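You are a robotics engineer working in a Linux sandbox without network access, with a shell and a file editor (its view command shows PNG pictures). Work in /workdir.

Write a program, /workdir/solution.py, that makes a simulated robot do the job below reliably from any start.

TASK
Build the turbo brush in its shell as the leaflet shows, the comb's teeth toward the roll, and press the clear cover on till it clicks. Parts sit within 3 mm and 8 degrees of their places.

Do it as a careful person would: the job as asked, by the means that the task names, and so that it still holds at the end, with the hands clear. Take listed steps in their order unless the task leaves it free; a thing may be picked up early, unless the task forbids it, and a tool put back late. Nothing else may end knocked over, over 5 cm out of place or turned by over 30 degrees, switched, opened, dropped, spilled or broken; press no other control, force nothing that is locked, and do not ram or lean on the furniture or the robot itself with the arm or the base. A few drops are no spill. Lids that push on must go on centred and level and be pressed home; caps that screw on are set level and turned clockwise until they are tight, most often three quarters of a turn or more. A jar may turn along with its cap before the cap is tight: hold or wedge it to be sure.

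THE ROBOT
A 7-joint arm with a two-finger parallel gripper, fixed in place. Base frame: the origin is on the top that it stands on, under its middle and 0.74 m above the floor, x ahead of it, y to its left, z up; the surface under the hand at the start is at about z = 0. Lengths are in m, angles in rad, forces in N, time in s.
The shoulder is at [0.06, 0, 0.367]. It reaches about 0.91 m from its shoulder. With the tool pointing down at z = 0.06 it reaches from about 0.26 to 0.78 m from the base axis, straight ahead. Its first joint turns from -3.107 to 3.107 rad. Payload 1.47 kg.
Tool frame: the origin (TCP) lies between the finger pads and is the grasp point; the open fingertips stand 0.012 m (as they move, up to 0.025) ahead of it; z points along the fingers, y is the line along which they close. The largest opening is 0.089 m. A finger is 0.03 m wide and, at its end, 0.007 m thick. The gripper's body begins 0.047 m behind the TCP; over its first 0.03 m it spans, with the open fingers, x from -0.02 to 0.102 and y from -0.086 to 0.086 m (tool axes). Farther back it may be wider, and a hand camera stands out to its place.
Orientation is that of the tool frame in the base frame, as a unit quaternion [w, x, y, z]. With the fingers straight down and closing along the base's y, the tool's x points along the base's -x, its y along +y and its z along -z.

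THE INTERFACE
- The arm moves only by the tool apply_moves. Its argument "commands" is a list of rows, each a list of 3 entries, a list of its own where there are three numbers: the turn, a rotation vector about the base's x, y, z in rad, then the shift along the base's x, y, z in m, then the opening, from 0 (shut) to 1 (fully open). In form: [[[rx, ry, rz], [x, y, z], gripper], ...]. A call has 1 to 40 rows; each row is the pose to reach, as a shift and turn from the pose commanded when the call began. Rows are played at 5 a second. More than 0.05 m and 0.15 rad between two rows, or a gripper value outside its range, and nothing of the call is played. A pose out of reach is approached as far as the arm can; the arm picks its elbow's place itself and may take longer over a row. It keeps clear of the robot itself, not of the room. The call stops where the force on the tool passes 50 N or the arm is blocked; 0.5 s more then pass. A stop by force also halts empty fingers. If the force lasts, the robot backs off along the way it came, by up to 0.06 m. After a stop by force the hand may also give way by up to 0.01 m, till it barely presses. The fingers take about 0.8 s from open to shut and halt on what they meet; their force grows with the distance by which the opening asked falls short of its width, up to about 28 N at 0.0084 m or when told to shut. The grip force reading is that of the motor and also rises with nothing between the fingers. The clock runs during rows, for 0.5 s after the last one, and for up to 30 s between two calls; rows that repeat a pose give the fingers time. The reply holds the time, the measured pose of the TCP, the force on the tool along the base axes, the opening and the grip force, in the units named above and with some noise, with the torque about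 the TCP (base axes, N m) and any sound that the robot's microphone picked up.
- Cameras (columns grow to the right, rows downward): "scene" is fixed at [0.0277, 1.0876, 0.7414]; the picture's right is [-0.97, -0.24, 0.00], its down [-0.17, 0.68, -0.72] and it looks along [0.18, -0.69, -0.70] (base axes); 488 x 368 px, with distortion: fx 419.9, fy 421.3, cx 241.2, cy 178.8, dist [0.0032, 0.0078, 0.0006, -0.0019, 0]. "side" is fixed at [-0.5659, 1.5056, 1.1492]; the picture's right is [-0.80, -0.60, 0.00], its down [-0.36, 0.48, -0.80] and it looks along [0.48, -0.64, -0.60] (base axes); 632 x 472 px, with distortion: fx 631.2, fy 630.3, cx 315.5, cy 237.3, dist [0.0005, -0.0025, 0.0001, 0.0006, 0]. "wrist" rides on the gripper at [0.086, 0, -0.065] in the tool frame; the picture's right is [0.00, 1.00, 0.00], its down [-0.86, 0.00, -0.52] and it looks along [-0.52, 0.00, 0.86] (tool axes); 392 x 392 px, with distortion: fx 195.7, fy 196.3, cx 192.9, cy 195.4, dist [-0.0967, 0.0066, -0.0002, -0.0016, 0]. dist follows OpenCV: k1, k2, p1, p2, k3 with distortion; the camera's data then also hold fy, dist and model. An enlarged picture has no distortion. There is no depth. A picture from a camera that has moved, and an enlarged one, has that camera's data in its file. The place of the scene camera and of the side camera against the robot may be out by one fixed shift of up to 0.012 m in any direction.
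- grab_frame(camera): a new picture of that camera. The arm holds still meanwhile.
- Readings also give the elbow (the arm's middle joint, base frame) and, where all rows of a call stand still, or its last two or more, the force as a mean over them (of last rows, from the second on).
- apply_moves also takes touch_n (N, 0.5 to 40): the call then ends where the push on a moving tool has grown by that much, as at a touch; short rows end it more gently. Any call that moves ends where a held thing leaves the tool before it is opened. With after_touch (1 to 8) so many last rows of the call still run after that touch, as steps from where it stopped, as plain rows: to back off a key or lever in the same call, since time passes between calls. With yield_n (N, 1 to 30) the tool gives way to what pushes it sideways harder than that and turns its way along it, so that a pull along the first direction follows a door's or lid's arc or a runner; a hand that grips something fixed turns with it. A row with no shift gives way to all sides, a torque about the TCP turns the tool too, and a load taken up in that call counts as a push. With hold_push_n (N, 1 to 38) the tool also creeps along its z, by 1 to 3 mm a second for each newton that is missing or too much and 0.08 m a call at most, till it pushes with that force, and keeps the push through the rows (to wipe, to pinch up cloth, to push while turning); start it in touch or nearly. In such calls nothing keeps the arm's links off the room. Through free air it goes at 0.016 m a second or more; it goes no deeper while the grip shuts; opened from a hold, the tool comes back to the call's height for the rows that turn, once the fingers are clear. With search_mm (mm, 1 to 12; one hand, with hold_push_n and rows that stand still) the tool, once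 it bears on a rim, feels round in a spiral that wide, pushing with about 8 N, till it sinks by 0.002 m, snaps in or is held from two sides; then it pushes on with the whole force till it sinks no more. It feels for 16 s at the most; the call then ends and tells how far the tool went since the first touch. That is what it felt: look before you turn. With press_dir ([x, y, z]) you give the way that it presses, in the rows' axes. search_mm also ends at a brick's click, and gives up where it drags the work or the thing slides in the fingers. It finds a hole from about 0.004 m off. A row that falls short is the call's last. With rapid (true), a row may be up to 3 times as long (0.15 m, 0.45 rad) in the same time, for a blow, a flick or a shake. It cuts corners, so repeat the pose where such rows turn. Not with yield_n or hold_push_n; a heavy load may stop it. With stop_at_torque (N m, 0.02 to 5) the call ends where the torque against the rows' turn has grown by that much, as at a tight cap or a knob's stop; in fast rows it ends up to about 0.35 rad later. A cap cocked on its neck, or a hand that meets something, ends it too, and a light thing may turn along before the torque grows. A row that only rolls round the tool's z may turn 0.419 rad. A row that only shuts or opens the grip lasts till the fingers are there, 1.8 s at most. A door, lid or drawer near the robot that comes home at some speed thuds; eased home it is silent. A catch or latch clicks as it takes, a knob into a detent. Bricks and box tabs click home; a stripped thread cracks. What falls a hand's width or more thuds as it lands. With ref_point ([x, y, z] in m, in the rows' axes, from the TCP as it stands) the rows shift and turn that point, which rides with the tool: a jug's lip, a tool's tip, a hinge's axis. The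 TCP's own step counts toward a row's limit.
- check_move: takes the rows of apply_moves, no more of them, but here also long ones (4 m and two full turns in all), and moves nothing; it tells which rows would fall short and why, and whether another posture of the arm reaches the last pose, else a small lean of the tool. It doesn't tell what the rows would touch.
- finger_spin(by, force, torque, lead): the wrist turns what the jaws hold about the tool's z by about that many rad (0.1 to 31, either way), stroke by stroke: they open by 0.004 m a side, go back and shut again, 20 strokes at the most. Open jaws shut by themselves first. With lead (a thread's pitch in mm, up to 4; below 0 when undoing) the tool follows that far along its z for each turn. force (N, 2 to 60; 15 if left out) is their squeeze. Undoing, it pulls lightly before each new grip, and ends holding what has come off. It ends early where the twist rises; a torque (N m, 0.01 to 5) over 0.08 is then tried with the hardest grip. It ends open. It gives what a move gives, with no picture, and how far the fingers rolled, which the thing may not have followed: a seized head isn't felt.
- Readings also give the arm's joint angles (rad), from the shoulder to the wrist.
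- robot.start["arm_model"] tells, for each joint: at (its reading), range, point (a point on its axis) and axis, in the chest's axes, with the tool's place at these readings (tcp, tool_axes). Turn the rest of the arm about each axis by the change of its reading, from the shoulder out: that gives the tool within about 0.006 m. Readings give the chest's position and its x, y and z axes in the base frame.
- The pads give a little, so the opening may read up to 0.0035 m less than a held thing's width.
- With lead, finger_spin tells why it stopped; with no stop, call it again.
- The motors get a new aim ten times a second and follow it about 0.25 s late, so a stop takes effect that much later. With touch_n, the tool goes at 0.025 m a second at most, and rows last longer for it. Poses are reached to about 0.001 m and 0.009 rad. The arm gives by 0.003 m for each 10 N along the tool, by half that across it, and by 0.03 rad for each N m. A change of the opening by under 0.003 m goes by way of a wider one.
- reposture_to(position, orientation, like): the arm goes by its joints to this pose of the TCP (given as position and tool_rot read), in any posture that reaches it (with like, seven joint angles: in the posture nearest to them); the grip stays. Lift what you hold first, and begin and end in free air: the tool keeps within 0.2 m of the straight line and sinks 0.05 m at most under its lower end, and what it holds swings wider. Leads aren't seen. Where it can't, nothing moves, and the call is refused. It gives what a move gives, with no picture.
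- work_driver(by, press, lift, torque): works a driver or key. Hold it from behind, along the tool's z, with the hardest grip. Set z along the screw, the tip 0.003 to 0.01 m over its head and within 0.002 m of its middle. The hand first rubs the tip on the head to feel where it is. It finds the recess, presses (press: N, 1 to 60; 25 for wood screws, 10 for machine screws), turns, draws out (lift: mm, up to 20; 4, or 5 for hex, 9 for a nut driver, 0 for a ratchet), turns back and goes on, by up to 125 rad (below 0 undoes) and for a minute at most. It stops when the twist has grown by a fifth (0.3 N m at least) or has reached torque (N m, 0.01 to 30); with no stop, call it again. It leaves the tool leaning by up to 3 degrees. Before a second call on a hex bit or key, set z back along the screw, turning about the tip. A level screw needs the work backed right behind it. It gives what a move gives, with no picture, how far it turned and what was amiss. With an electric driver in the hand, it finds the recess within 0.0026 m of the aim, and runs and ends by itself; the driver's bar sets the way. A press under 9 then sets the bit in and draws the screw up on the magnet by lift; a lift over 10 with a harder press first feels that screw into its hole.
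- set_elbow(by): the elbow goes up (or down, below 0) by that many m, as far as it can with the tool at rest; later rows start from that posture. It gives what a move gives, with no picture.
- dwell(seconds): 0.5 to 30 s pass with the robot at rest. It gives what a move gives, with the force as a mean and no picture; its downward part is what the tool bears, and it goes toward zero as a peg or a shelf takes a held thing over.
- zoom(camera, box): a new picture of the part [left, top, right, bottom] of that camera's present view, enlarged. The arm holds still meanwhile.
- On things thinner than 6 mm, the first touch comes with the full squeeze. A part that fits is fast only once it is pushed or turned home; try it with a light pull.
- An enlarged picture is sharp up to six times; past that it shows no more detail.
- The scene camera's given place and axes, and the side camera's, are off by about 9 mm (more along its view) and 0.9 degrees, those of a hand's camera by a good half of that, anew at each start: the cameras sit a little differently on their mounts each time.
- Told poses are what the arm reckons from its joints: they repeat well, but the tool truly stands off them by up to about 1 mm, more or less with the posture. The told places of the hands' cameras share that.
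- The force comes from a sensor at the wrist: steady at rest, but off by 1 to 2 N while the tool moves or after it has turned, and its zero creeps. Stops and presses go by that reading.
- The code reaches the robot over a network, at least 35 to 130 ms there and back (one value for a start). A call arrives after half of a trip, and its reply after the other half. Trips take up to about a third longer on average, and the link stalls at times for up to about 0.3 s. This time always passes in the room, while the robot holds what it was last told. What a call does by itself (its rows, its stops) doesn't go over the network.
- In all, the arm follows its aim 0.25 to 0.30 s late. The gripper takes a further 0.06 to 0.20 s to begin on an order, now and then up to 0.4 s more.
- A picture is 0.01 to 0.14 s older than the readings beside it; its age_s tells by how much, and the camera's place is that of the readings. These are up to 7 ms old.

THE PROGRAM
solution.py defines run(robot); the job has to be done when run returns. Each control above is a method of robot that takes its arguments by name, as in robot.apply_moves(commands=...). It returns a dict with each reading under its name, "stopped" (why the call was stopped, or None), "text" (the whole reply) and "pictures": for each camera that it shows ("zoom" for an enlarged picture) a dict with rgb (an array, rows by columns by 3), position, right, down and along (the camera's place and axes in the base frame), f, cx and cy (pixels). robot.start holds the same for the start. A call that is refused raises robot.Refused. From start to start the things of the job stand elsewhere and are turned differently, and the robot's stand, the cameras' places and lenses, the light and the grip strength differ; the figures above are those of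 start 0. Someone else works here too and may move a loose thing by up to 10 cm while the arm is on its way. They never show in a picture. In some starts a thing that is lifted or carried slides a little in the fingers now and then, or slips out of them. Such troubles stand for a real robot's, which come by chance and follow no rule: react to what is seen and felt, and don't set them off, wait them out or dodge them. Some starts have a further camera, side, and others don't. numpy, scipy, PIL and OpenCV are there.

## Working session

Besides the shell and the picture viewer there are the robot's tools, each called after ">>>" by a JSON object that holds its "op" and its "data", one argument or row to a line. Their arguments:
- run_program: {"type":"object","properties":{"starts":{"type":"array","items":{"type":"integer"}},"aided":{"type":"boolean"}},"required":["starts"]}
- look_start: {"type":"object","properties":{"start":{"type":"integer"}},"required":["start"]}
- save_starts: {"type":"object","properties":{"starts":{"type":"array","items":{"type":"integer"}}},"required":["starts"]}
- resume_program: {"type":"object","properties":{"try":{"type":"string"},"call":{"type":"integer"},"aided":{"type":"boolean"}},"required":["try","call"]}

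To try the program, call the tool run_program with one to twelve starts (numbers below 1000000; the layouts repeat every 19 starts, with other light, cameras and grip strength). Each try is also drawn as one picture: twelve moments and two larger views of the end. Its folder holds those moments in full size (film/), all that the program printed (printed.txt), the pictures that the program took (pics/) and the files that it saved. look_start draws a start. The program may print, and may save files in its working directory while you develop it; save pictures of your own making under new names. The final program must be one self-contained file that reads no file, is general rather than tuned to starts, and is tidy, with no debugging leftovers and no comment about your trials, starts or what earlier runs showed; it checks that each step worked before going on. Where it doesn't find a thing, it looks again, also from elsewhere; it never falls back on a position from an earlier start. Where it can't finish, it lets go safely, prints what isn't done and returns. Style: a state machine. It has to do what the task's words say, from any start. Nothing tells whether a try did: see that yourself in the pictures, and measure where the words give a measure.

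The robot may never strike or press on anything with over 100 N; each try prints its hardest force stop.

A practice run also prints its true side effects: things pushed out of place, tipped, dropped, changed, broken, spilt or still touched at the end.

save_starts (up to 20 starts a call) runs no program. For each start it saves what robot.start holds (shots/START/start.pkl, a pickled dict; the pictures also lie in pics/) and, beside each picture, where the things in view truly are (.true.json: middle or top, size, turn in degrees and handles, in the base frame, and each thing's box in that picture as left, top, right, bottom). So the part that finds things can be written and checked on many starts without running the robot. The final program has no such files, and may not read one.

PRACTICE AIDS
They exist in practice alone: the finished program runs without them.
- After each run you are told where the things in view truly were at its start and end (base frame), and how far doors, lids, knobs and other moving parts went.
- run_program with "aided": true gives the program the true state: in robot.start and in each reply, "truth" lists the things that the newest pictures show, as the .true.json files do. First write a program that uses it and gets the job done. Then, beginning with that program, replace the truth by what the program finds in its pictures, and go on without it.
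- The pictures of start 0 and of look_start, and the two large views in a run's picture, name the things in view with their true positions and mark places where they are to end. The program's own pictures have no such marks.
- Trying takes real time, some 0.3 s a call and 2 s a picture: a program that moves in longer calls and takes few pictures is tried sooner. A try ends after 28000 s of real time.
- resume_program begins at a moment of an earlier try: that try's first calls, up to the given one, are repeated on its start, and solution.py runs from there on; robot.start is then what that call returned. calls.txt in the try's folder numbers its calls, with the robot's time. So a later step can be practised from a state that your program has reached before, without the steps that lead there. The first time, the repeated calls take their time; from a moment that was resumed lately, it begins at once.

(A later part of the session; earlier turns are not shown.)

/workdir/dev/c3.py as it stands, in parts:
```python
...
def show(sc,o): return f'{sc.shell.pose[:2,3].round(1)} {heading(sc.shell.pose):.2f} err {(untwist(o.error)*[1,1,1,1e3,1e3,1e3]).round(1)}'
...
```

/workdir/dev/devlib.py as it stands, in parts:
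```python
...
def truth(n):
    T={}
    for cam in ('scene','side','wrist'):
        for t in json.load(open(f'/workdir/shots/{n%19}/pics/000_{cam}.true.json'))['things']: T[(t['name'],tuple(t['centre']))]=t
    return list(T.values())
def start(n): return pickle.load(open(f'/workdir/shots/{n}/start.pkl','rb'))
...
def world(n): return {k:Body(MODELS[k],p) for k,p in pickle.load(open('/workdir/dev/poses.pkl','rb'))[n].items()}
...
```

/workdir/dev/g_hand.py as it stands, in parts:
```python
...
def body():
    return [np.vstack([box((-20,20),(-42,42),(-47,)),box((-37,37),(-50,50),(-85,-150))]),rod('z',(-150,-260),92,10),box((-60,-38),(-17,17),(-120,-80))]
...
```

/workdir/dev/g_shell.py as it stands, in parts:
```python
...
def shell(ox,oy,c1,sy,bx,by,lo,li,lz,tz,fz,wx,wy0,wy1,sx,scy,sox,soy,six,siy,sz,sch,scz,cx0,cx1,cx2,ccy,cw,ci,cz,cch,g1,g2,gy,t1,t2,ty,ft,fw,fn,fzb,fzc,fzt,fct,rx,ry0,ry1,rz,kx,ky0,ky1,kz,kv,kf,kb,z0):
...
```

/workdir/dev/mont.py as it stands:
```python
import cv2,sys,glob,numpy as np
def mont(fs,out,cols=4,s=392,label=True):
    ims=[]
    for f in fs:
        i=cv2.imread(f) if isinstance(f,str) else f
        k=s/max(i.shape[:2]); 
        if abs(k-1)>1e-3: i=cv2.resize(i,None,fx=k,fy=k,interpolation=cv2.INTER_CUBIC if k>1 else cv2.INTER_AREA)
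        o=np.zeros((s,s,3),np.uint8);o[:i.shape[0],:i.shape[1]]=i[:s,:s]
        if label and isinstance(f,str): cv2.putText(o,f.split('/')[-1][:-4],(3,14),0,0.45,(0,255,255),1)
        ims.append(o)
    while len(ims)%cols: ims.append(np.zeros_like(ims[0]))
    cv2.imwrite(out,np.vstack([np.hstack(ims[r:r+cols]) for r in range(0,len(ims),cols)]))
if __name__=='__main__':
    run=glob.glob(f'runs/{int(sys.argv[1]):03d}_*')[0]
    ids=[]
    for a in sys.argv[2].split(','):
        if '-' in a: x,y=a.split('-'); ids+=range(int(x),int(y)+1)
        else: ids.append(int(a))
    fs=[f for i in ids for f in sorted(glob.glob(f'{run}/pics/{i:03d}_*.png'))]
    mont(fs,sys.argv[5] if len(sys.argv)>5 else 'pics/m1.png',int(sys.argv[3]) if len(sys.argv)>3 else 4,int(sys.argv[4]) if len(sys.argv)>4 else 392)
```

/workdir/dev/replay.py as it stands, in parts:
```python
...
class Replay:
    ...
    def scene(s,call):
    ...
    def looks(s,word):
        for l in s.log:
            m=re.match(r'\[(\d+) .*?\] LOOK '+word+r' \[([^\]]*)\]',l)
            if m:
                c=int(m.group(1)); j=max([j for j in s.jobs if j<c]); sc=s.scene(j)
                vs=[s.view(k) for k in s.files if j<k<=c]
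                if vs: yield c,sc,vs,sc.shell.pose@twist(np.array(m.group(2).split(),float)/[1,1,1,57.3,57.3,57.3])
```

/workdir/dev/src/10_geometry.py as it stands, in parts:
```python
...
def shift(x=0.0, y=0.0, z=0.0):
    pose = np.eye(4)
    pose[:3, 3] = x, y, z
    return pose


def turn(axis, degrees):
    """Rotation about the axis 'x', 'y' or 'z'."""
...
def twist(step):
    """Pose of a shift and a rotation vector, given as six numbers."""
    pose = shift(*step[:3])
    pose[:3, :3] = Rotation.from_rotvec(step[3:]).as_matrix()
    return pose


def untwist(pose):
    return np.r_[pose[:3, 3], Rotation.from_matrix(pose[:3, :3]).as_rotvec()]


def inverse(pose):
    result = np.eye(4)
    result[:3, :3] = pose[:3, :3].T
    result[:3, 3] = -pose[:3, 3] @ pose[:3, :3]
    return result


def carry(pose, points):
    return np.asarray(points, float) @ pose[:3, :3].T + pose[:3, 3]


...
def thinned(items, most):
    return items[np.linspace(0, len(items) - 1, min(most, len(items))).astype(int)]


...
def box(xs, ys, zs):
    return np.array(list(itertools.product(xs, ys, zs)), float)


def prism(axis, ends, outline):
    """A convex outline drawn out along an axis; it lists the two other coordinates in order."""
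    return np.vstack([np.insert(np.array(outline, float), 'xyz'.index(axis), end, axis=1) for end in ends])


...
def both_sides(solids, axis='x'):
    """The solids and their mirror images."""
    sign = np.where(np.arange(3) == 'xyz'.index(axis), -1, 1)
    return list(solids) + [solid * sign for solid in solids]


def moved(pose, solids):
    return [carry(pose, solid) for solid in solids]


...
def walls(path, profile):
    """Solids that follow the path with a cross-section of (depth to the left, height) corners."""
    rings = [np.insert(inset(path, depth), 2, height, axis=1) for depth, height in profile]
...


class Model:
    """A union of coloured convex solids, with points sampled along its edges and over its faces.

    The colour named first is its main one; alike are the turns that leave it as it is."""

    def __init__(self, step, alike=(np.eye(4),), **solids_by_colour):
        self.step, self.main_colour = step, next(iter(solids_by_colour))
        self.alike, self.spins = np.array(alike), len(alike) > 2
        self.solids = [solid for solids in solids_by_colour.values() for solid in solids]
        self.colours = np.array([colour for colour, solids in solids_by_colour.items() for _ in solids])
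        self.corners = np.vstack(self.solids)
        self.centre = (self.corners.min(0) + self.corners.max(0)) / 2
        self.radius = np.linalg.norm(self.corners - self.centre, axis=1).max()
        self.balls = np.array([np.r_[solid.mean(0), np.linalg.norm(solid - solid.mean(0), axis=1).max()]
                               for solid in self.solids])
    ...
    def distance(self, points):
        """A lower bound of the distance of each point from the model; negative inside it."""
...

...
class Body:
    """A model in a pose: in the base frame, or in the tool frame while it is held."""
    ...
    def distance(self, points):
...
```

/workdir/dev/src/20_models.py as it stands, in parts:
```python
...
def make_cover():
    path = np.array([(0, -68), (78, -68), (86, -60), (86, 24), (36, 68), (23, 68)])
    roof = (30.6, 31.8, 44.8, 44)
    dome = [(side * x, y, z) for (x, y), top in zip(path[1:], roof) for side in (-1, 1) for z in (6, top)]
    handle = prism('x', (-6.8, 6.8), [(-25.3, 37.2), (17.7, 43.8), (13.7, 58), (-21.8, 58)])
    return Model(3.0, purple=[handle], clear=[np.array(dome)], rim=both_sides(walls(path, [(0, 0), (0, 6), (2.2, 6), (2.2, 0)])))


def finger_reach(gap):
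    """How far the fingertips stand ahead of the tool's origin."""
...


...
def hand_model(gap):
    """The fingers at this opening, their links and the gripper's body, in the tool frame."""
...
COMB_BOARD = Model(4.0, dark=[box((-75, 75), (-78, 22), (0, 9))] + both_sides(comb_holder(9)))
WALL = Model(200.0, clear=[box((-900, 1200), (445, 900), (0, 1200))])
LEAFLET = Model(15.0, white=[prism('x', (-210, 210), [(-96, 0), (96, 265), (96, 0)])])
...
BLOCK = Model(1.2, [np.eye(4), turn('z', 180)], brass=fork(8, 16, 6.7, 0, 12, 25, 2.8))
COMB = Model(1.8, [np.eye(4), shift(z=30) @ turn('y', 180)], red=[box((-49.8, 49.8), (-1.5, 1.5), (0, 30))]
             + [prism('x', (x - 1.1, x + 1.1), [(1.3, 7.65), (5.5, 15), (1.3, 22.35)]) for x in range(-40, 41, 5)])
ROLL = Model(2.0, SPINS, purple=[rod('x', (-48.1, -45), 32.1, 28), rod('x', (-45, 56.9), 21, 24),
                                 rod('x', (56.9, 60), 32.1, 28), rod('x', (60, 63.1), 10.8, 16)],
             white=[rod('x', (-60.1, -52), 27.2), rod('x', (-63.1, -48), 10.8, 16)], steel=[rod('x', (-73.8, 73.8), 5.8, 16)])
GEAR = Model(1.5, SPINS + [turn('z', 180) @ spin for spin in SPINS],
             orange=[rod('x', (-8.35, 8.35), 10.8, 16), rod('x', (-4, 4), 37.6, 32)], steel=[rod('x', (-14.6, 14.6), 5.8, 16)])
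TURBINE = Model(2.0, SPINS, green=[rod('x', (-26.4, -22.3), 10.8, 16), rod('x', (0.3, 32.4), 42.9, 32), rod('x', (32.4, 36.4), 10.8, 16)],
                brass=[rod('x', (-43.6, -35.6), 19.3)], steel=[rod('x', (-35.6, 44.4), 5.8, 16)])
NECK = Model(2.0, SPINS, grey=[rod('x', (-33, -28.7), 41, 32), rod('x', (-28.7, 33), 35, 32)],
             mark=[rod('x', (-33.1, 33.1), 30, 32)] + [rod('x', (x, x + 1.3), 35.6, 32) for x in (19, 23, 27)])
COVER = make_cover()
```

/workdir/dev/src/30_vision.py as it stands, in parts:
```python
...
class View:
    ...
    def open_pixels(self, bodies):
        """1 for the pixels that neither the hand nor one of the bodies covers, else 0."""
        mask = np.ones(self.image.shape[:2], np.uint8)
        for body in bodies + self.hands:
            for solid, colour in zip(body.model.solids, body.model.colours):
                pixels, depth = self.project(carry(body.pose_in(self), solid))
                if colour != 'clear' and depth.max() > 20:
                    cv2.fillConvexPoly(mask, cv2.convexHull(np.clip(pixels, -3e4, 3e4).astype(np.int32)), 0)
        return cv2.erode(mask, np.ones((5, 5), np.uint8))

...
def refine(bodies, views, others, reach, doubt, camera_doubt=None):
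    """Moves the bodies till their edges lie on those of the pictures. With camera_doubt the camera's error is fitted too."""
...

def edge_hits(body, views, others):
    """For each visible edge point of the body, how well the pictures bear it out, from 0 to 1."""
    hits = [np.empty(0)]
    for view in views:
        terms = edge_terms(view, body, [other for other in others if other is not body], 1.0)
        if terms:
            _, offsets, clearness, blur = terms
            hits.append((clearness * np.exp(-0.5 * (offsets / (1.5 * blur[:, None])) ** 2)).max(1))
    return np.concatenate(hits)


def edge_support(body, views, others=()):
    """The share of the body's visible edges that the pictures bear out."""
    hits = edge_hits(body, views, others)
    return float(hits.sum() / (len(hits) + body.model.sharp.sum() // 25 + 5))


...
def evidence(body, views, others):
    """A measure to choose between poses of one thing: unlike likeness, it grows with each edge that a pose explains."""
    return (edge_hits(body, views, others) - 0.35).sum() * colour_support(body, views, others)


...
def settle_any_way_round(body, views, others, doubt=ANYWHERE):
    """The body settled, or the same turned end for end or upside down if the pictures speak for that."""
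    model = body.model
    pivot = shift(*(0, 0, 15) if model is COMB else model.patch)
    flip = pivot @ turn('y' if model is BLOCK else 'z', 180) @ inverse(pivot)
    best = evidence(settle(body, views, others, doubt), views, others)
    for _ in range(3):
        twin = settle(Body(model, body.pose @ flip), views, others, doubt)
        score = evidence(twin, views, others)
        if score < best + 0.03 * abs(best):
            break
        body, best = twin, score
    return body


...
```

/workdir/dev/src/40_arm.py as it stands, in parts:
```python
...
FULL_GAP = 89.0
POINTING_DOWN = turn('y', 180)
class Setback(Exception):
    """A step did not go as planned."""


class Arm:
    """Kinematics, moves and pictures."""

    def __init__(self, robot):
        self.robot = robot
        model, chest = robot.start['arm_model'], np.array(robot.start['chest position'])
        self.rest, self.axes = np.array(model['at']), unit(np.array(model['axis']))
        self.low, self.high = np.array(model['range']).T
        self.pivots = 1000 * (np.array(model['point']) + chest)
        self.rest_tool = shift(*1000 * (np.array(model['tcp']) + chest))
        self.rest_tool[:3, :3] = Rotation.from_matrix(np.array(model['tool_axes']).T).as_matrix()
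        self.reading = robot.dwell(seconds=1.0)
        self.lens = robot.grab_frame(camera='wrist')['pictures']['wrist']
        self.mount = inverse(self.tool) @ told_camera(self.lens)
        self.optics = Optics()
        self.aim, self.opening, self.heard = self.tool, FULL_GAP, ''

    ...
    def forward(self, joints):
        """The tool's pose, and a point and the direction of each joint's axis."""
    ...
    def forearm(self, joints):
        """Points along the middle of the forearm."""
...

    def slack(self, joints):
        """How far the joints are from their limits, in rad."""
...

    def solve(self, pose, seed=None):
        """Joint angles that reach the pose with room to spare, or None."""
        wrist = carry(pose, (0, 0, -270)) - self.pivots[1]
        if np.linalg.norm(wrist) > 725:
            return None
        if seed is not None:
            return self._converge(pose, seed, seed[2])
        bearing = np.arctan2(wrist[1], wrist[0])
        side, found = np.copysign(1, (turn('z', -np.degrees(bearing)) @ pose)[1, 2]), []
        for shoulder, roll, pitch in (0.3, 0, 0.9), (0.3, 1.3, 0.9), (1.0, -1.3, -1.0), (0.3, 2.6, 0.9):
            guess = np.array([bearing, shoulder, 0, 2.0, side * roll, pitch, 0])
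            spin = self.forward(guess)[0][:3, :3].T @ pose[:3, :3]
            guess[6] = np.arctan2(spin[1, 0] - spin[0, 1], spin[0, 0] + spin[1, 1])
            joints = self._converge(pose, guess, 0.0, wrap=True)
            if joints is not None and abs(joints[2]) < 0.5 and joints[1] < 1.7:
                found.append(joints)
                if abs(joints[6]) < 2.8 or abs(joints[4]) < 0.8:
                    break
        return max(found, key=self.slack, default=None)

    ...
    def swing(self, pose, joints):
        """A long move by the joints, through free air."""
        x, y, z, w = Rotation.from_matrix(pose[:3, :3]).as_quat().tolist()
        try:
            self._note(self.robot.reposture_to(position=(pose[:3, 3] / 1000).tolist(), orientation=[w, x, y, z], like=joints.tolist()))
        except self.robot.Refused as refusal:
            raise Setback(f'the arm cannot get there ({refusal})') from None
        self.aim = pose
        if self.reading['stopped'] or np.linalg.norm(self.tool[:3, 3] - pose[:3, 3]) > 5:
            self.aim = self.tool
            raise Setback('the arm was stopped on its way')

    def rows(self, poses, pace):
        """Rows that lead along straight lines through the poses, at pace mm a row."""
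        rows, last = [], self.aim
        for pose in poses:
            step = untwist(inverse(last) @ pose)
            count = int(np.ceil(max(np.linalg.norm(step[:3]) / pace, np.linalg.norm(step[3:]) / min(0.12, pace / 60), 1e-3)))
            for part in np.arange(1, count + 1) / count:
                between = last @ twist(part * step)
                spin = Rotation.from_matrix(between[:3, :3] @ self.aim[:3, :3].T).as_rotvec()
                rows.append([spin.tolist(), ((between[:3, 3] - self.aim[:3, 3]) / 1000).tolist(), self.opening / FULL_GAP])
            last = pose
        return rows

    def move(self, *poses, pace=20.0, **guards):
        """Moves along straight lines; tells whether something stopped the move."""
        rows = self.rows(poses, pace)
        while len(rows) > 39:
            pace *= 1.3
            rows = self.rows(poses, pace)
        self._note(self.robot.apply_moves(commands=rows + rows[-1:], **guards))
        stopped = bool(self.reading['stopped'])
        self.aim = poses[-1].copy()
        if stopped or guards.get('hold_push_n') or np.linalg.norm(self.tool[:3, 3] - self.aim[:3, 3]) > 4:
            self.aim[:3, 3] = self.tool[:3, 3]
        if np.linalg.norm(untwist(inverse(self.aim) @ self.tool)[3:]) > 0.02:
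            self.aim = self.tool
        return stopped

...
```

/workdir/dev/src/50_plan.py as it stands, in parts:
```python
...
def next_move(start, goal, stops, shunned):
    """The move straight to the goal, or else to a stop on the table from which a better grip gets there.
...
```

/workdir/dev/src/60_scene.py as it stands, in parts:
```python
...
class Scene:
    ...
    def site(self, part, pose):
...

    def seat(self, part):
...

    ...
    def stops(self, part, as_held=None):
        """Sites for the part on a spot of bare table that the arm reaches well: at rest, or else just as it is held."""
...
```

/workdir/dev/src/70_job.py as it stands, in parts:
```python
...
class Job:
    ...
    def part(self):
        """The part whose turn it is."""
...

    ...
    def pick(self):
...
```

View /workdir/pics/m1.png

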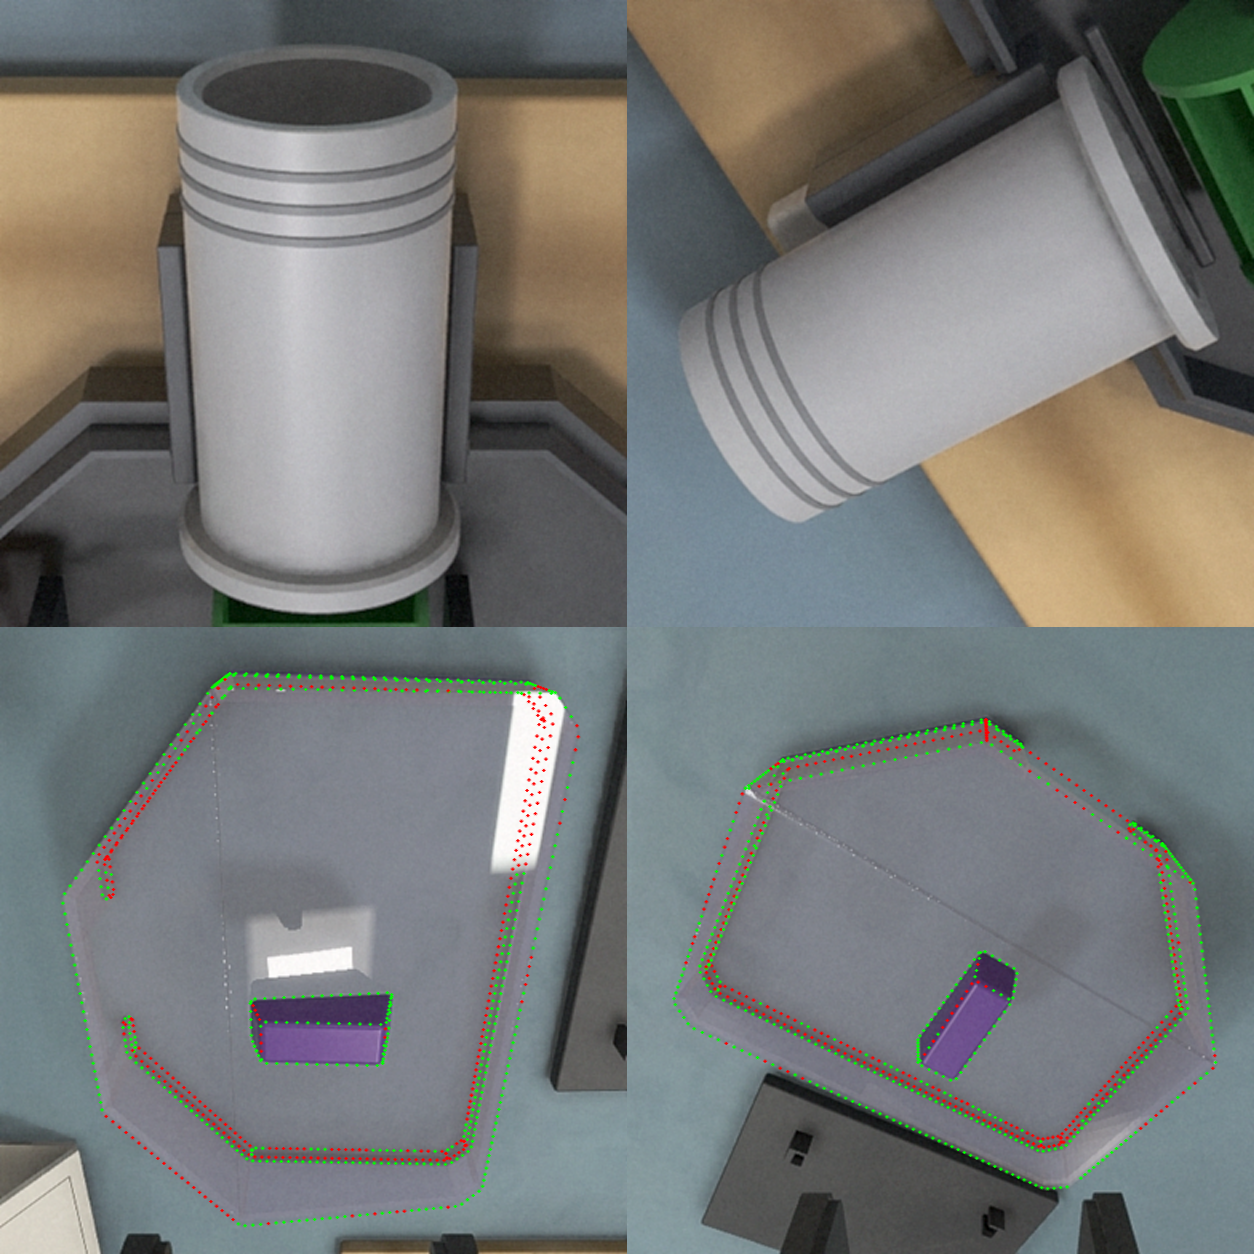

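```bash
cd /workdir/dev; export OMP_NUM_THREADS=1; cat > n1.py <<'E'
from devlib import *
import collections
G=collections.defaultdict(list)
for n in range(19):
    S=world(n)['shell'].pose
    for t in truth(n):
        if not any(k in t['name'] for k in ('comb','bearing','roll','turbine','orange gear','neck','turbo brush cover','turbo brush shell','axle')):
            G[t['name']].append((*carry(inverse(S),1e3*np.array(t['centre'])),*1e3*np.array(t['size'])))
for k,v in G.items(): v=np.array(v); print(k,len(v),v[:,:3].min(0).round(),v[:,:3].max(0).round(),'size',v[0,3:])
print([ (inverse(world(n)['shell'].pose))[:2,3].round().tolist() for n in range(19)])
from replay import *
R=Replay('024_start0'); sc=R.scene(64); part=sc.parts[0]; part.body=Body(BLOCK,next(R.looks('earing block'))[3])
a=sc.site(part,part.body.pose); m=next_move(a,sc.site(part,sc.seat(part)),sc.stops(part),[])
q=R.arm.solve(m.pick.empty.near,m.pick.empty.joints); print(q, carry(inverse(sc.shell.pose),R.arm.forward(q)[1]).round())
E
python n1.py
```

```text
white cone deck 6 [455. 123.  10.] [457. 124.  11.] size [104. 102.  20.]
turbo brush leaflet 14 [-60. 309. 133.] [ 60. 329. 134.] size [420. 193. 265.]
orange dust skirt 5 [514. -18.  14.] [517. -16.  14.] size [100. 100.  28.]
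mesh shroud 3 [605. 117.  25.] [607. 119.  26.] size [121. 121.  50.]
grey dust tube 1 [635. -46.  34.] [635. -46.  34.] size [51. 51. 67.]
[[495.0, -258.0], [495.0, -258.0], [-505.0, -258.0], [-555.0, -208.0], [494.0, -257.0], [-106.0, -257.0], [-105.0, -258.0], [495.0, -258.0], [495.0, -259.0], [-505.0, -208.0], [395.0, -258.0], [-505.0, -158.0], [-204.0, -259.0], [-505.0, -258.0], [395.0, -258.0], [-205.0, -257.0], [495.0, -257.0], [-105.0, -258.0], [-505.0, -106.0]]
[-0.68  1.11 -0.01  2.54 -1.8  -0.84 -0.59] [[ 494. -197.  368.]
 [ 494. -197.  368.]
 [ 658.    9.  497.]
 [ 673.   26.  450.]
 [ 613.  -53.  113.]
 [ 613.  -53.  113.]
 [ 502.   -1.  119.]]
```

```bash
cd /workdir/dev; rm -rf src_bak2; cp -r src src_bak2; cat > sub.py <<'E'
def sub(f,a,b):
    f='/workdir/dev/'+f; s=open(f).read(); assert s.count(a)==1,(f,a[:60],s.count(a)); open(f,'w').write(s.replace(a,b))
def between(f,a,z,b):
    """replace from the start of a up to (not including) z"""
    f='/workdir/dev/'+f; s=open(f).read(); assert s.count(a)==1,(f,a,s.count(a)); i=s.index(a); j=s.index(z,i) if z else len(s); open(f,'w').write(s[:i]+b+s[j:])
E
python - <<'E'
from sub import *
G,M,V,A='src/10_geometry.py','src/20_models.py','src/30_vision.py','src/40_arm.py'
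sub(G,'''    The colour named first is its main one; alike are the turns that leave it as it is."""

    def __init__(self, step, alike=(np.eye(4),), **solids_by_colour):
        self.step, self.main_colour = step, next(iter(solids_by_colour))''','''    The colour named first is its main one; alike are the turns that leave it as it is, and
    contrast tells how well its edges show."""

    def __init__(self, step, alike=(np.eye(4),), contrast=1.0, **solids_by_colour):
        self.step, self.contrast, self.main_colour = step, contrast, next(iter(solids_by_colour))''')
sub(M,"return Model(3.0, purple=[handle], clear=[np.array(dome)], rim=both_sides(walls(path, [(0, 0), (0, 6), (2.2, 6), (2.2, 0)])))",
"""rim = both_sides(walls(path, [(0, 0), (0, 6), (2.2, 6), (2.2, 0)]))
    return Model(3.0, contrast=0.7, purple=[handle], clear=[np.array(dome)], rim=rim)""")
sub(M,"WALL = Model(200.0, clear=[box((-900, 1200), (445, 900), (0, 1200))])",
"""ROOM = Model(200.0, clear=[box((-900, 1200), (445, 900), (0, 1200)), prism('x', (400, 1200), [(215, 0), (415, 275), (415, 0)]),
                           prism('y', (-130, 220), [(400, 0), (400, 20), (680, 100), (1200, 300), (1200, 0)])])""")
sub(V,"""            for solid, colour in zip(body.model.solids, body.model.colours):
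                pixels""","""            model = body.model
            for solid, colour in [(model.corners, model.main_colour)] if model.spins else zip(model.solids, model.colours):
                pixels""")
sub(V,"return float(hits.sum() / (len(hits) + body.model.sharp.sum() // 25 + 5))","return float(hits.sum() / (len(hits) + body.model.sharp.sum() // 25 + 5) / body.model.contrast)")
sub(V,"return (edge_hits(body, views, others) - 0.35).sum()","return (edge_hits(body, views, others) - 0.35 * body.model.contrast).sum()")
sub(V,'''def edge_hits(''','''def drift_of(landmark, view, others):
    """The small move that takes a body from where it is known to be to where this picture shows it."""
    seen = Body(landmark.model, landmark.pose)
    refine([seen], [view], [other for other in others if other is not landmark], 2.0, (0.7, 0.7, 0.4, 0.1, 0.1, 0.2))
    return seen.pose @ inverse(landmark.pose)


def edge_hits(''')
sub(A,'''    """A step did not go as planned."""
''','''    """A step did not go as planned."""


class NoWay(Setback):
    """The robot refused a move, and nothing moved."""
''')
sub(A,"self.aim, self.opening, self.heard = self.tool, FULL_GAP, ''","self.aim, self.opening, self.heard, self.barred = self.tool, FULL_GAP, '', []")
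sub(A,"""        if np.linalg.norm(wrist) > 725:
""","""        if np.linalg.norm(wrist) > 725 or any(np.abs((pose - other) * (60, 60, 60, 1)).max() < 8 for other in self.barred):
""")
sub(A,"raise Setback(f'the arm cannot get there ({refusal})') from None","raise NoWay(f'the arm cannot get there ({refusal})') from None")
sub(A,'''    def rows(self, poses, pace):''','''    def _row(self, pose, opening):
        spin = Rotation.from_matrix(pose[:3, :3] @ self.aim[:3, :3].T).as_rotvec()
        return [spin.tolist(), ((pose[:3, 3] - self.aim[:3, 3]) / 1000).tolist(), opening / FULL_GAP]

    def reaches(self, pose):
        """Asks the robot whether it can take the pose, and bars it from all plans if not."""
        refused = 'no clear posture' in self.robot.check_move(commands=[self._row(pose, self.opening)])['text']
        self.barred += [pose] * refused
        return not refused

    def _rows(self, poses, pace):''')
between(A,"            for part in np.arange(1, count + 1) / count:","            last = pose","""            rows += [self._row(last @ twist(part * step), self.opening) for part in np.arange(1, count + 1) / count]
""")
s=open(A).read().replace('self.rows(poses, pace)','self._rows(poses, pace)'); open(A,'w').write(s)
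E
cat > src/50_plan.py <<'E'


# ---------------------------------------------------------------------------------------------
# The parts, and the ways to grip and move them
# ---------------------------------------------------------------------------------------------

CARRY_HEIGHT = 85.0
STEEPEST_LEAN = 64.0

Stance = collections.namedtuple('Stance', 'cost place tool opening empty loaded')
Stance.__doc__ = "How the hand stands at a part: both poses, the opening, and the ways in with an empty and a loaded hand."
Way = collections.namedtuple('Way', 'hover joints near')
Way.__doc__ = "The tool's pose and the joint angles at carrying height, and the pose from which the last stretch begins."
Move = collections.namedtuple('Move', 'cost grip pick site')


class Grip:
    """The tool's pose in a part's frame, the part's width there, and how poor a hold that is.

    A grip that is set on askew becomes another one as the fingers shut. A rough grip only serves
    to lift the part out of a tight place: it is not known how the part will sit in it."""

    def __init__(self, pose, width, cost=0.0, becomes=None, rough=False):
        self.pose, self.width, self.cost, self.shut, self.rough = pose, width, cost, becomes or self, rough

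    def fits(self, gap):
        return (1.5 if self.rough else 0.88 * self.shut.width - 1.5) < gap < self.width + 1.5


def grips(frame, width, depths, leans=range(-50, 51, 10), cost=0.0, asides=(0, 6, -6, 11, -11, 13.5, -13.5)):
    """Grips that come down the frame's z and close along its y. The fingertips go one of the depths past its origin, best the first."""
    return [Grip(frame @ turn('y', 180 + lean) @ turn('z', flip) @ shift(aside, 0, depth - finger_reach(width)), width,
                 cost + (aside / 13) ** 2 + 1.5 * abs(1 - depth / depths[0]))
            for lean, flip, aside, depth in itertools.product(leans, (0, 180), asides, depths)]


def askew(grip, angle, depth):
    """The grip turned about the edge of a plate that reaches depth between the fingers."""
    edge = shift(z=finger_reach(grip.width) - depth)
    width = grip.width / np.cos(np.radians(angle)) + depth * np.tan(np.radians(abs(angle)))
    tool = grip.pose @ edge @ turn('x', angle) @ shift(0, np.sign(angle) * (width - grip.width) / 2) @ inverse(edge)
    return Grip(tool, width, grip.cost + 1 + (angle / 20) ** 2, becomes=grip)


def comb_grips():
    """By a long edge, straight or askew; or, if it lies flat, across its height."""
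    found = [grip for x in (0, -18, 18, -32, 32) for grip in grips(shift(x, 0, 26.7), 3, (4, 5, 2.5), cost=abs(x) / 25)]
    for x in (0, -18, 18):
        straight = grips(shift(x, 0, 26.7), 3, (4, 2.5), range(-20, 21, 10), abs(x) / 25, [0])
        found += [askew(grip, side * angle, 6) for grip in straight for side in (1, -1) for angle in (10, 20, 28, 36)]
    for x, face, tilt in itertools.product((0, -15, 15, -28, 28), (90, -90), (0, 7, -7)):
        frame = shift(x, 0, 15) @ turn('x', face + tilt)
        found += grips(frame, 30.2, (1, 4, 2.5, -1, -2.2), (0, 20, -20, 35, -35), 2 + abs(x) / 25 + abs(tilt) / 10, [0])
    return found


def rough_grips(body):
    """Grips from any side on which the pads meet the body about squarely."""
    found, cloud = [], carry(body.pose, thinned(body.model.cloud, 600))
    leans = [np.eye(4)] + [turn('z', side) @ turn('y', lean) @ turn('z', -side) for lean in (20, 40) for side in range(0, 360, 45)]
    for lean, yaw in itertools.product(leans, range(0, 360, 15)):
        axes = lean @ turn('z', yaw) @ POINTING_DOWN
        points = cloud @ axes[:3, :3]
        for aside, depth in itertools.product((0, -0.5, 0.5, -0.9, 0.9), (4, 7, 12, 19, 27)):
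            x = points[:, 0].mean() + aside * (np.ptp(points[:, 0]) / 2 + 5)
            slab = points[np.abs(points[:, 0] - x) < 15.5]
            tip = slab[:, 2].min(initial=np.inf) + depth
            between, well_in = slab[slab[:, 2] < tip], slab[slab[:, 2] < tip - 2]
            if len(well_in) < 8 or not np.ptp(between[:, 1]) - 1 < np.ptp(well_in[:, 1]) < 70:
                continue
            low, high = between[:, 1].min(), between[:, 1].max()
            across = between[between[:, 1] > high - 1].mean(0) - between[between[:, 1] < low + 1].mean(0)
            skew = np.hypot(across[0], across[2]) / max(across[1], 1)
            if skew < 0.6:
                tool = axes @ shift(x, (low + high) / 2, tip - finger_reach(high - low))
                found.append(Grip(inverse(body.pose) @ tool, high - low, 4 * skew + 2 * aside ** 2 + 8 / depth, rough=True))
    return found


def on_table(model, pose):
    """The pose, moved so that the model touches the table with its middle over the origin."""
    x, y, _ = carry(pose, model.centre)
    return shift(-x, -y, -carry(pose, model.corners)[:, 2].min()) @ pose


class Part:
    """A part of the brush and, once it has been seen, its body.

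    seat is its pose in the shell's frame; it is let go as much as release above it. rests are the
    ways in which it may lie about; the first few, as many as steady, will do to put it down."""

    def __init__(self, name, model, seat, rests, steady, holds, release=0.0):
        self.name, self.model, self.seat, self.rests, self.release = name, model, seat, rests, release
        self.stable = [on_table(model, rest) for rest in rests[:steady]]
        self.grips = holds
        self.body, self.seated = None, False


def make_parts():
    """The parts in the leaflet's order."""
    def tilts(*angles):
        return [turn('y', angle) for angle in angles]

    across, around, flat, round_ = turn('z', 90), range(-180, 180, 15), (5, 7, 4, 2.5), (7, 10, 5, 4, 2.5)
    block = [grip for closing, width, cost in ((across, 8, 0.0), (np.eye(4), 16, 0.3)) for height in (21.5, 17, 10, 4)
             for grip in grips(shift(z=height) @ closing, width, flat, around, cost)]
    block_rests = tilts(0, 90) + [turn('x', 90), turn('x', 180)]
    return [
        Part('first bearing block', BLOCK, shift(-67.3, -46, 13), block_rests, 3, block),
        Part('second bearing block', BLOCK, shift(67.3, -46, 13), block_rests, 3, block),
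        Part('comb', COMB, shift(0, -69, 13), [np.eye(4), turn('x', 90), turn('x', -75)], 0, comb_grips()),
        Part('brush roll', ROLL, shift(0, -46, 28), tilts(0), 1,
             [grip for x in (0, -25, 30) for grip in grips(shift(x), 32, round_, cost=abs(x) / 25)], release=7.5),
        Part('gear', GEAR, shift(-56.25, -16, 35.7), tilts(0, 30, 56, 90), 1,
             grips(shift(z=14) @ across, 8, flat, [0]) + grips(np.eye(4), 37.6, round_, cost=1.0)),
        Part('turbine', TURBINE, shift(-16.35, 11, 35.7), tilts(0, -17, 60, -60), 1, grips(shift(16.3), 42.9, round_)),
        Part('hose neck', NECK, shift(0, 72.6, 35.5) @ across, tilts(2.8, 90, -90), 1,
             grips(np.eye(4), 35, round_) + grips(shift(z=13) @ across, 66, flat, [0], cost=1.5)),
        Part('cover', COVER, shift(0, -14, 21), tilts(0), 1,
             grips(shift(0, -4, 52) @ across, 13.6, flat) + grips(shift(0, -3.4, 52), 41, flat, cost=1.0))]


def is_clear(points, bodies, margin):
    return all(body.distance(points).min() > margin for body in bodies)


def hand_points(tool, gap):
    hand = hand_model(round(gap))
    return carry(tool, np.vstack([hand.corners, thinned(hand.cloud, 300)]))


def lean_cost(cosines):
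    """What it costs to lean the tool so far from straight down."""
    leans = np.degrees(np.arccos(np.clip(cosines, -1, 1)))
    return np.where(leans < STEEPEST_LEAN, (leans / 40) ** 2, np.inf)


class Site:
    """A pose of a part among the other things, where the hand may take it or leave it. landmark is the body that it rests in."""

    def __init__(self, arm, part, pose, small, large, landmark=None):
        self.arm, self.part, self.pose, self.large, self.landmark = arm, part, pose, large, landmark
        middle = carry(pose, part.model.centre)
        self.beside = [body for body in small if body.distance(middle[None])[0] < part.model.radius + 30]
        cloud = np.vstack([carry(body.pose, body.model.cloud) for body in small])
        away = np.linalg.norm(cloud - middle, axis=1) - part.model.radius
        self.cloud = np.vstack([cloud[away < 30], cloud[(away >= 30) & (away < 200)][::7]])
        self.own = thinned(part.model.cloud, 1000)
        self.places = pose @ part.model.alike
        self.downs = -self.places[:, 2, :3]
        self.stances, self.out_of_reach = {}, set()

    def least_costs(self, holds):
        return lean_cost((np.array([grip.pose[:3, 2] for grip in holds]) @ self.downs.T).max(1))

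    def clearance(self, tool, gap):
        """How near the hand comes to the table and the small things, up to 5 mm."""
        hand = hand_model(round(gap))
        corners = carry(tool, hand.corners)
        least = min([5.0, corners[:, 2].min()] + [body.distance(corners[hand.corners[:, 2] > 0]).min() for body in self.beside])
        if least < -3:
            return least
        near = carry(inverse(tool), self.cloud[self.cloud @ tool[:3, 2] < tool[:3, 3] @ tool[:3, 2] + finger_reach(gap) + 5])
        back = np.maximum(-near[:, 2], 0)
        near = near[(np.abs(near[:, 1]) < gap / 2 + 20 + back) & (np.abs(near[:, 0]) < np.where(back < 40, 21, 110))]
        return hand.distance(near).min(initial=least)

    def stance(self, grip, margin=0.4):
        """The best stance for this grip that clears everything by the margin, or None."""
        if (grip, margin) not in self.stances:
            costs, best = lean_cost(self.downs @ grip.pose[:3, 2]), None
            for index in np.argsort(costs):
                bound = best.cost - 0.05 if best else np.inf
                if costs[index] < bound:
                    best = self._try(grip, self.places[index], costs[index], bound, margin) or best
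            self.stances[grip, margin] = best
        return self.stances[grip, margin]

    def _try(self, grip, place, cost, bound, margin):
        tool = place @ grip.pose
        posture = (np.round(tool[:3, :3], 2) + 0).tobytes(), (np.round(tool[:3, 3] / 20) + 0).tobytes()
        if posture in self.out_of_reach:
            return None
        shut = self.clearance(tool, grip.width)
        if shut < margin or margin > 0 and hand_model(round(grip.width + 2)).distance(carry(inverse(grip.pose), self.own)).min() < 0:
            return None
        rooms = {play: min(shut, self.clearance(tool, grip.width + 2 * play)) for play in (5.5, 3.5, 2)}
        play = max(rooms, key=lambda play: min(play, 1.5 * (rooms[play] - margin) + 0.6) + play / 100)
        opening = grip.width + 2 * play
        room = min(rooms[play], *(self.clearance(shift(z=up) @ tool, grip.width) for up in (6, 14)),
                   self.clearance(tool @ shift(z=-12), opening))
        cost += 0.5 * max(0, 3 - room) + 0.1 * (5.5 - play)
        if room < margin or cost >= bound or not is_clear(hand_points(tool, opening), self.large, 5 + 2 * margin):
            return None
        joints = self.arm.solve(tool)
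        if joints is None or not is_clear(self.arm.forearm(joints), self.large, 45):
            self.out_of_reach.add(posture)
            return None
        load = carry(inverse(grip.shut.pose), thinned(self.own, 150))
        empty = self._way(tool @ shift(z=-30), joints, opening, load[:0], margin)
        loaded = empty and self._way(shift(z=25) @ tool, joints, grip.width, load, margin)
        if not loaded:
            return None
        cost += 2 * max(0, 0.35 - min(self.arm.slack(angles) for angles in (joints, empty.joints, loaded.joints)))
        cost += 0.15 * max(0, 25 - min(self.large[0].distance(hand_points(pose, opening)).min() for pose in (tool, loaded.hover)))
        return Stance(cost, place, tool, opening, empty, loaded) if cost < bound else None

    def _way(self, near, joints, gap, load, margin):
        """A free way from carrying height to a pose near the part: straight down, or else along the fingers."""
        points = np.vstack([hand_points(np.eye(4), gap), load])
        rise = max(CARRY_HEIGHT - carry(near, points)[:, 2].min(), 15)
        for back in np.array([0, 0, 1.0]), near[:3, 2] / near[2, 2]:
            poses = [shift(*part * rise * back) @ near for part in (0, 0.2, 0.5, 1)]
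            if all(is_clear(carry(pose, points), self.large, 5 + 2 * margin) and self.clearance(pose, gap) > margin
                   and (not len(load) or pose is poses[0] or is_clear(carry(pose, load), self.beside, margin)) for pose in poses):
                there = self.arm.solve(poses[-1], joints)
                if there is not None:
                    return Way(poses[-1], there, near)
        return None


def best_move(start, end, holds, bound=np.inf, shunned=()):
    """A cheap way under bound to take a part from one site to another in one of these grips, or None."""
    best, at_end = None, np.array([grip.cost for grip in holds]) + end.least_costs([grip.shut for grip in holds])
    least = at_end + start.least_costs(holds)
    for index in np.argsort(least):
        grip = holds[index]
        if least[index] >= bound:
            break
        pick = start.stance(grip)
        if pick and pick.cost + at_end[index] < bound and not any(
                np.abs(untwist(inverse(tool) @ pick.tool) / (12, 12, 2, 0.1, 0.1, 0.1)).max() < 1 for tool in shunned):
            place = end.stance(grip.shut)
            if place and grip.cost + pick.cost + place.cost < bound:
                best = Move(grip.cost + pick.cost + place.cost, grip, pick, end)
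                bound = 0.9 * best.cost - 0.1
    return best


def route(start, goal, stops, most_stops, bound=np.inf, shunned=()):
    """The first move of a cheap way to the goal, and what the whole way costs. At a stop the grip is changed."""
    move = best_move(start, goal, start.part.grips, bound, shunned)
    cost = move.cost if move else bound
    for stop in stops if most_stops and not (move and cost < 7) else ():
        first = stop is not start and best_move(start, stop, start.part.grips, 0.85 * cost - 1, shunned)
        if first:
            onward, rest = route(stop, goal, stops, most_stops - 1, 0.85 * cost - 1 - first.cost)
            if onward:
                move, cost = first, first.cost + 1 + rest
    return move, cost


def move_into_the_open(start, stops, shunned):
    """A move in any grip to the first of the stops that can be reached."""
    holds = start.part.grips + rough_grips(start.part.body)
    return next(filter(None, (best_move(start, stop, holds, shunned=shunned) for stop in stops)), None)
E
```

```text
(no output)
```

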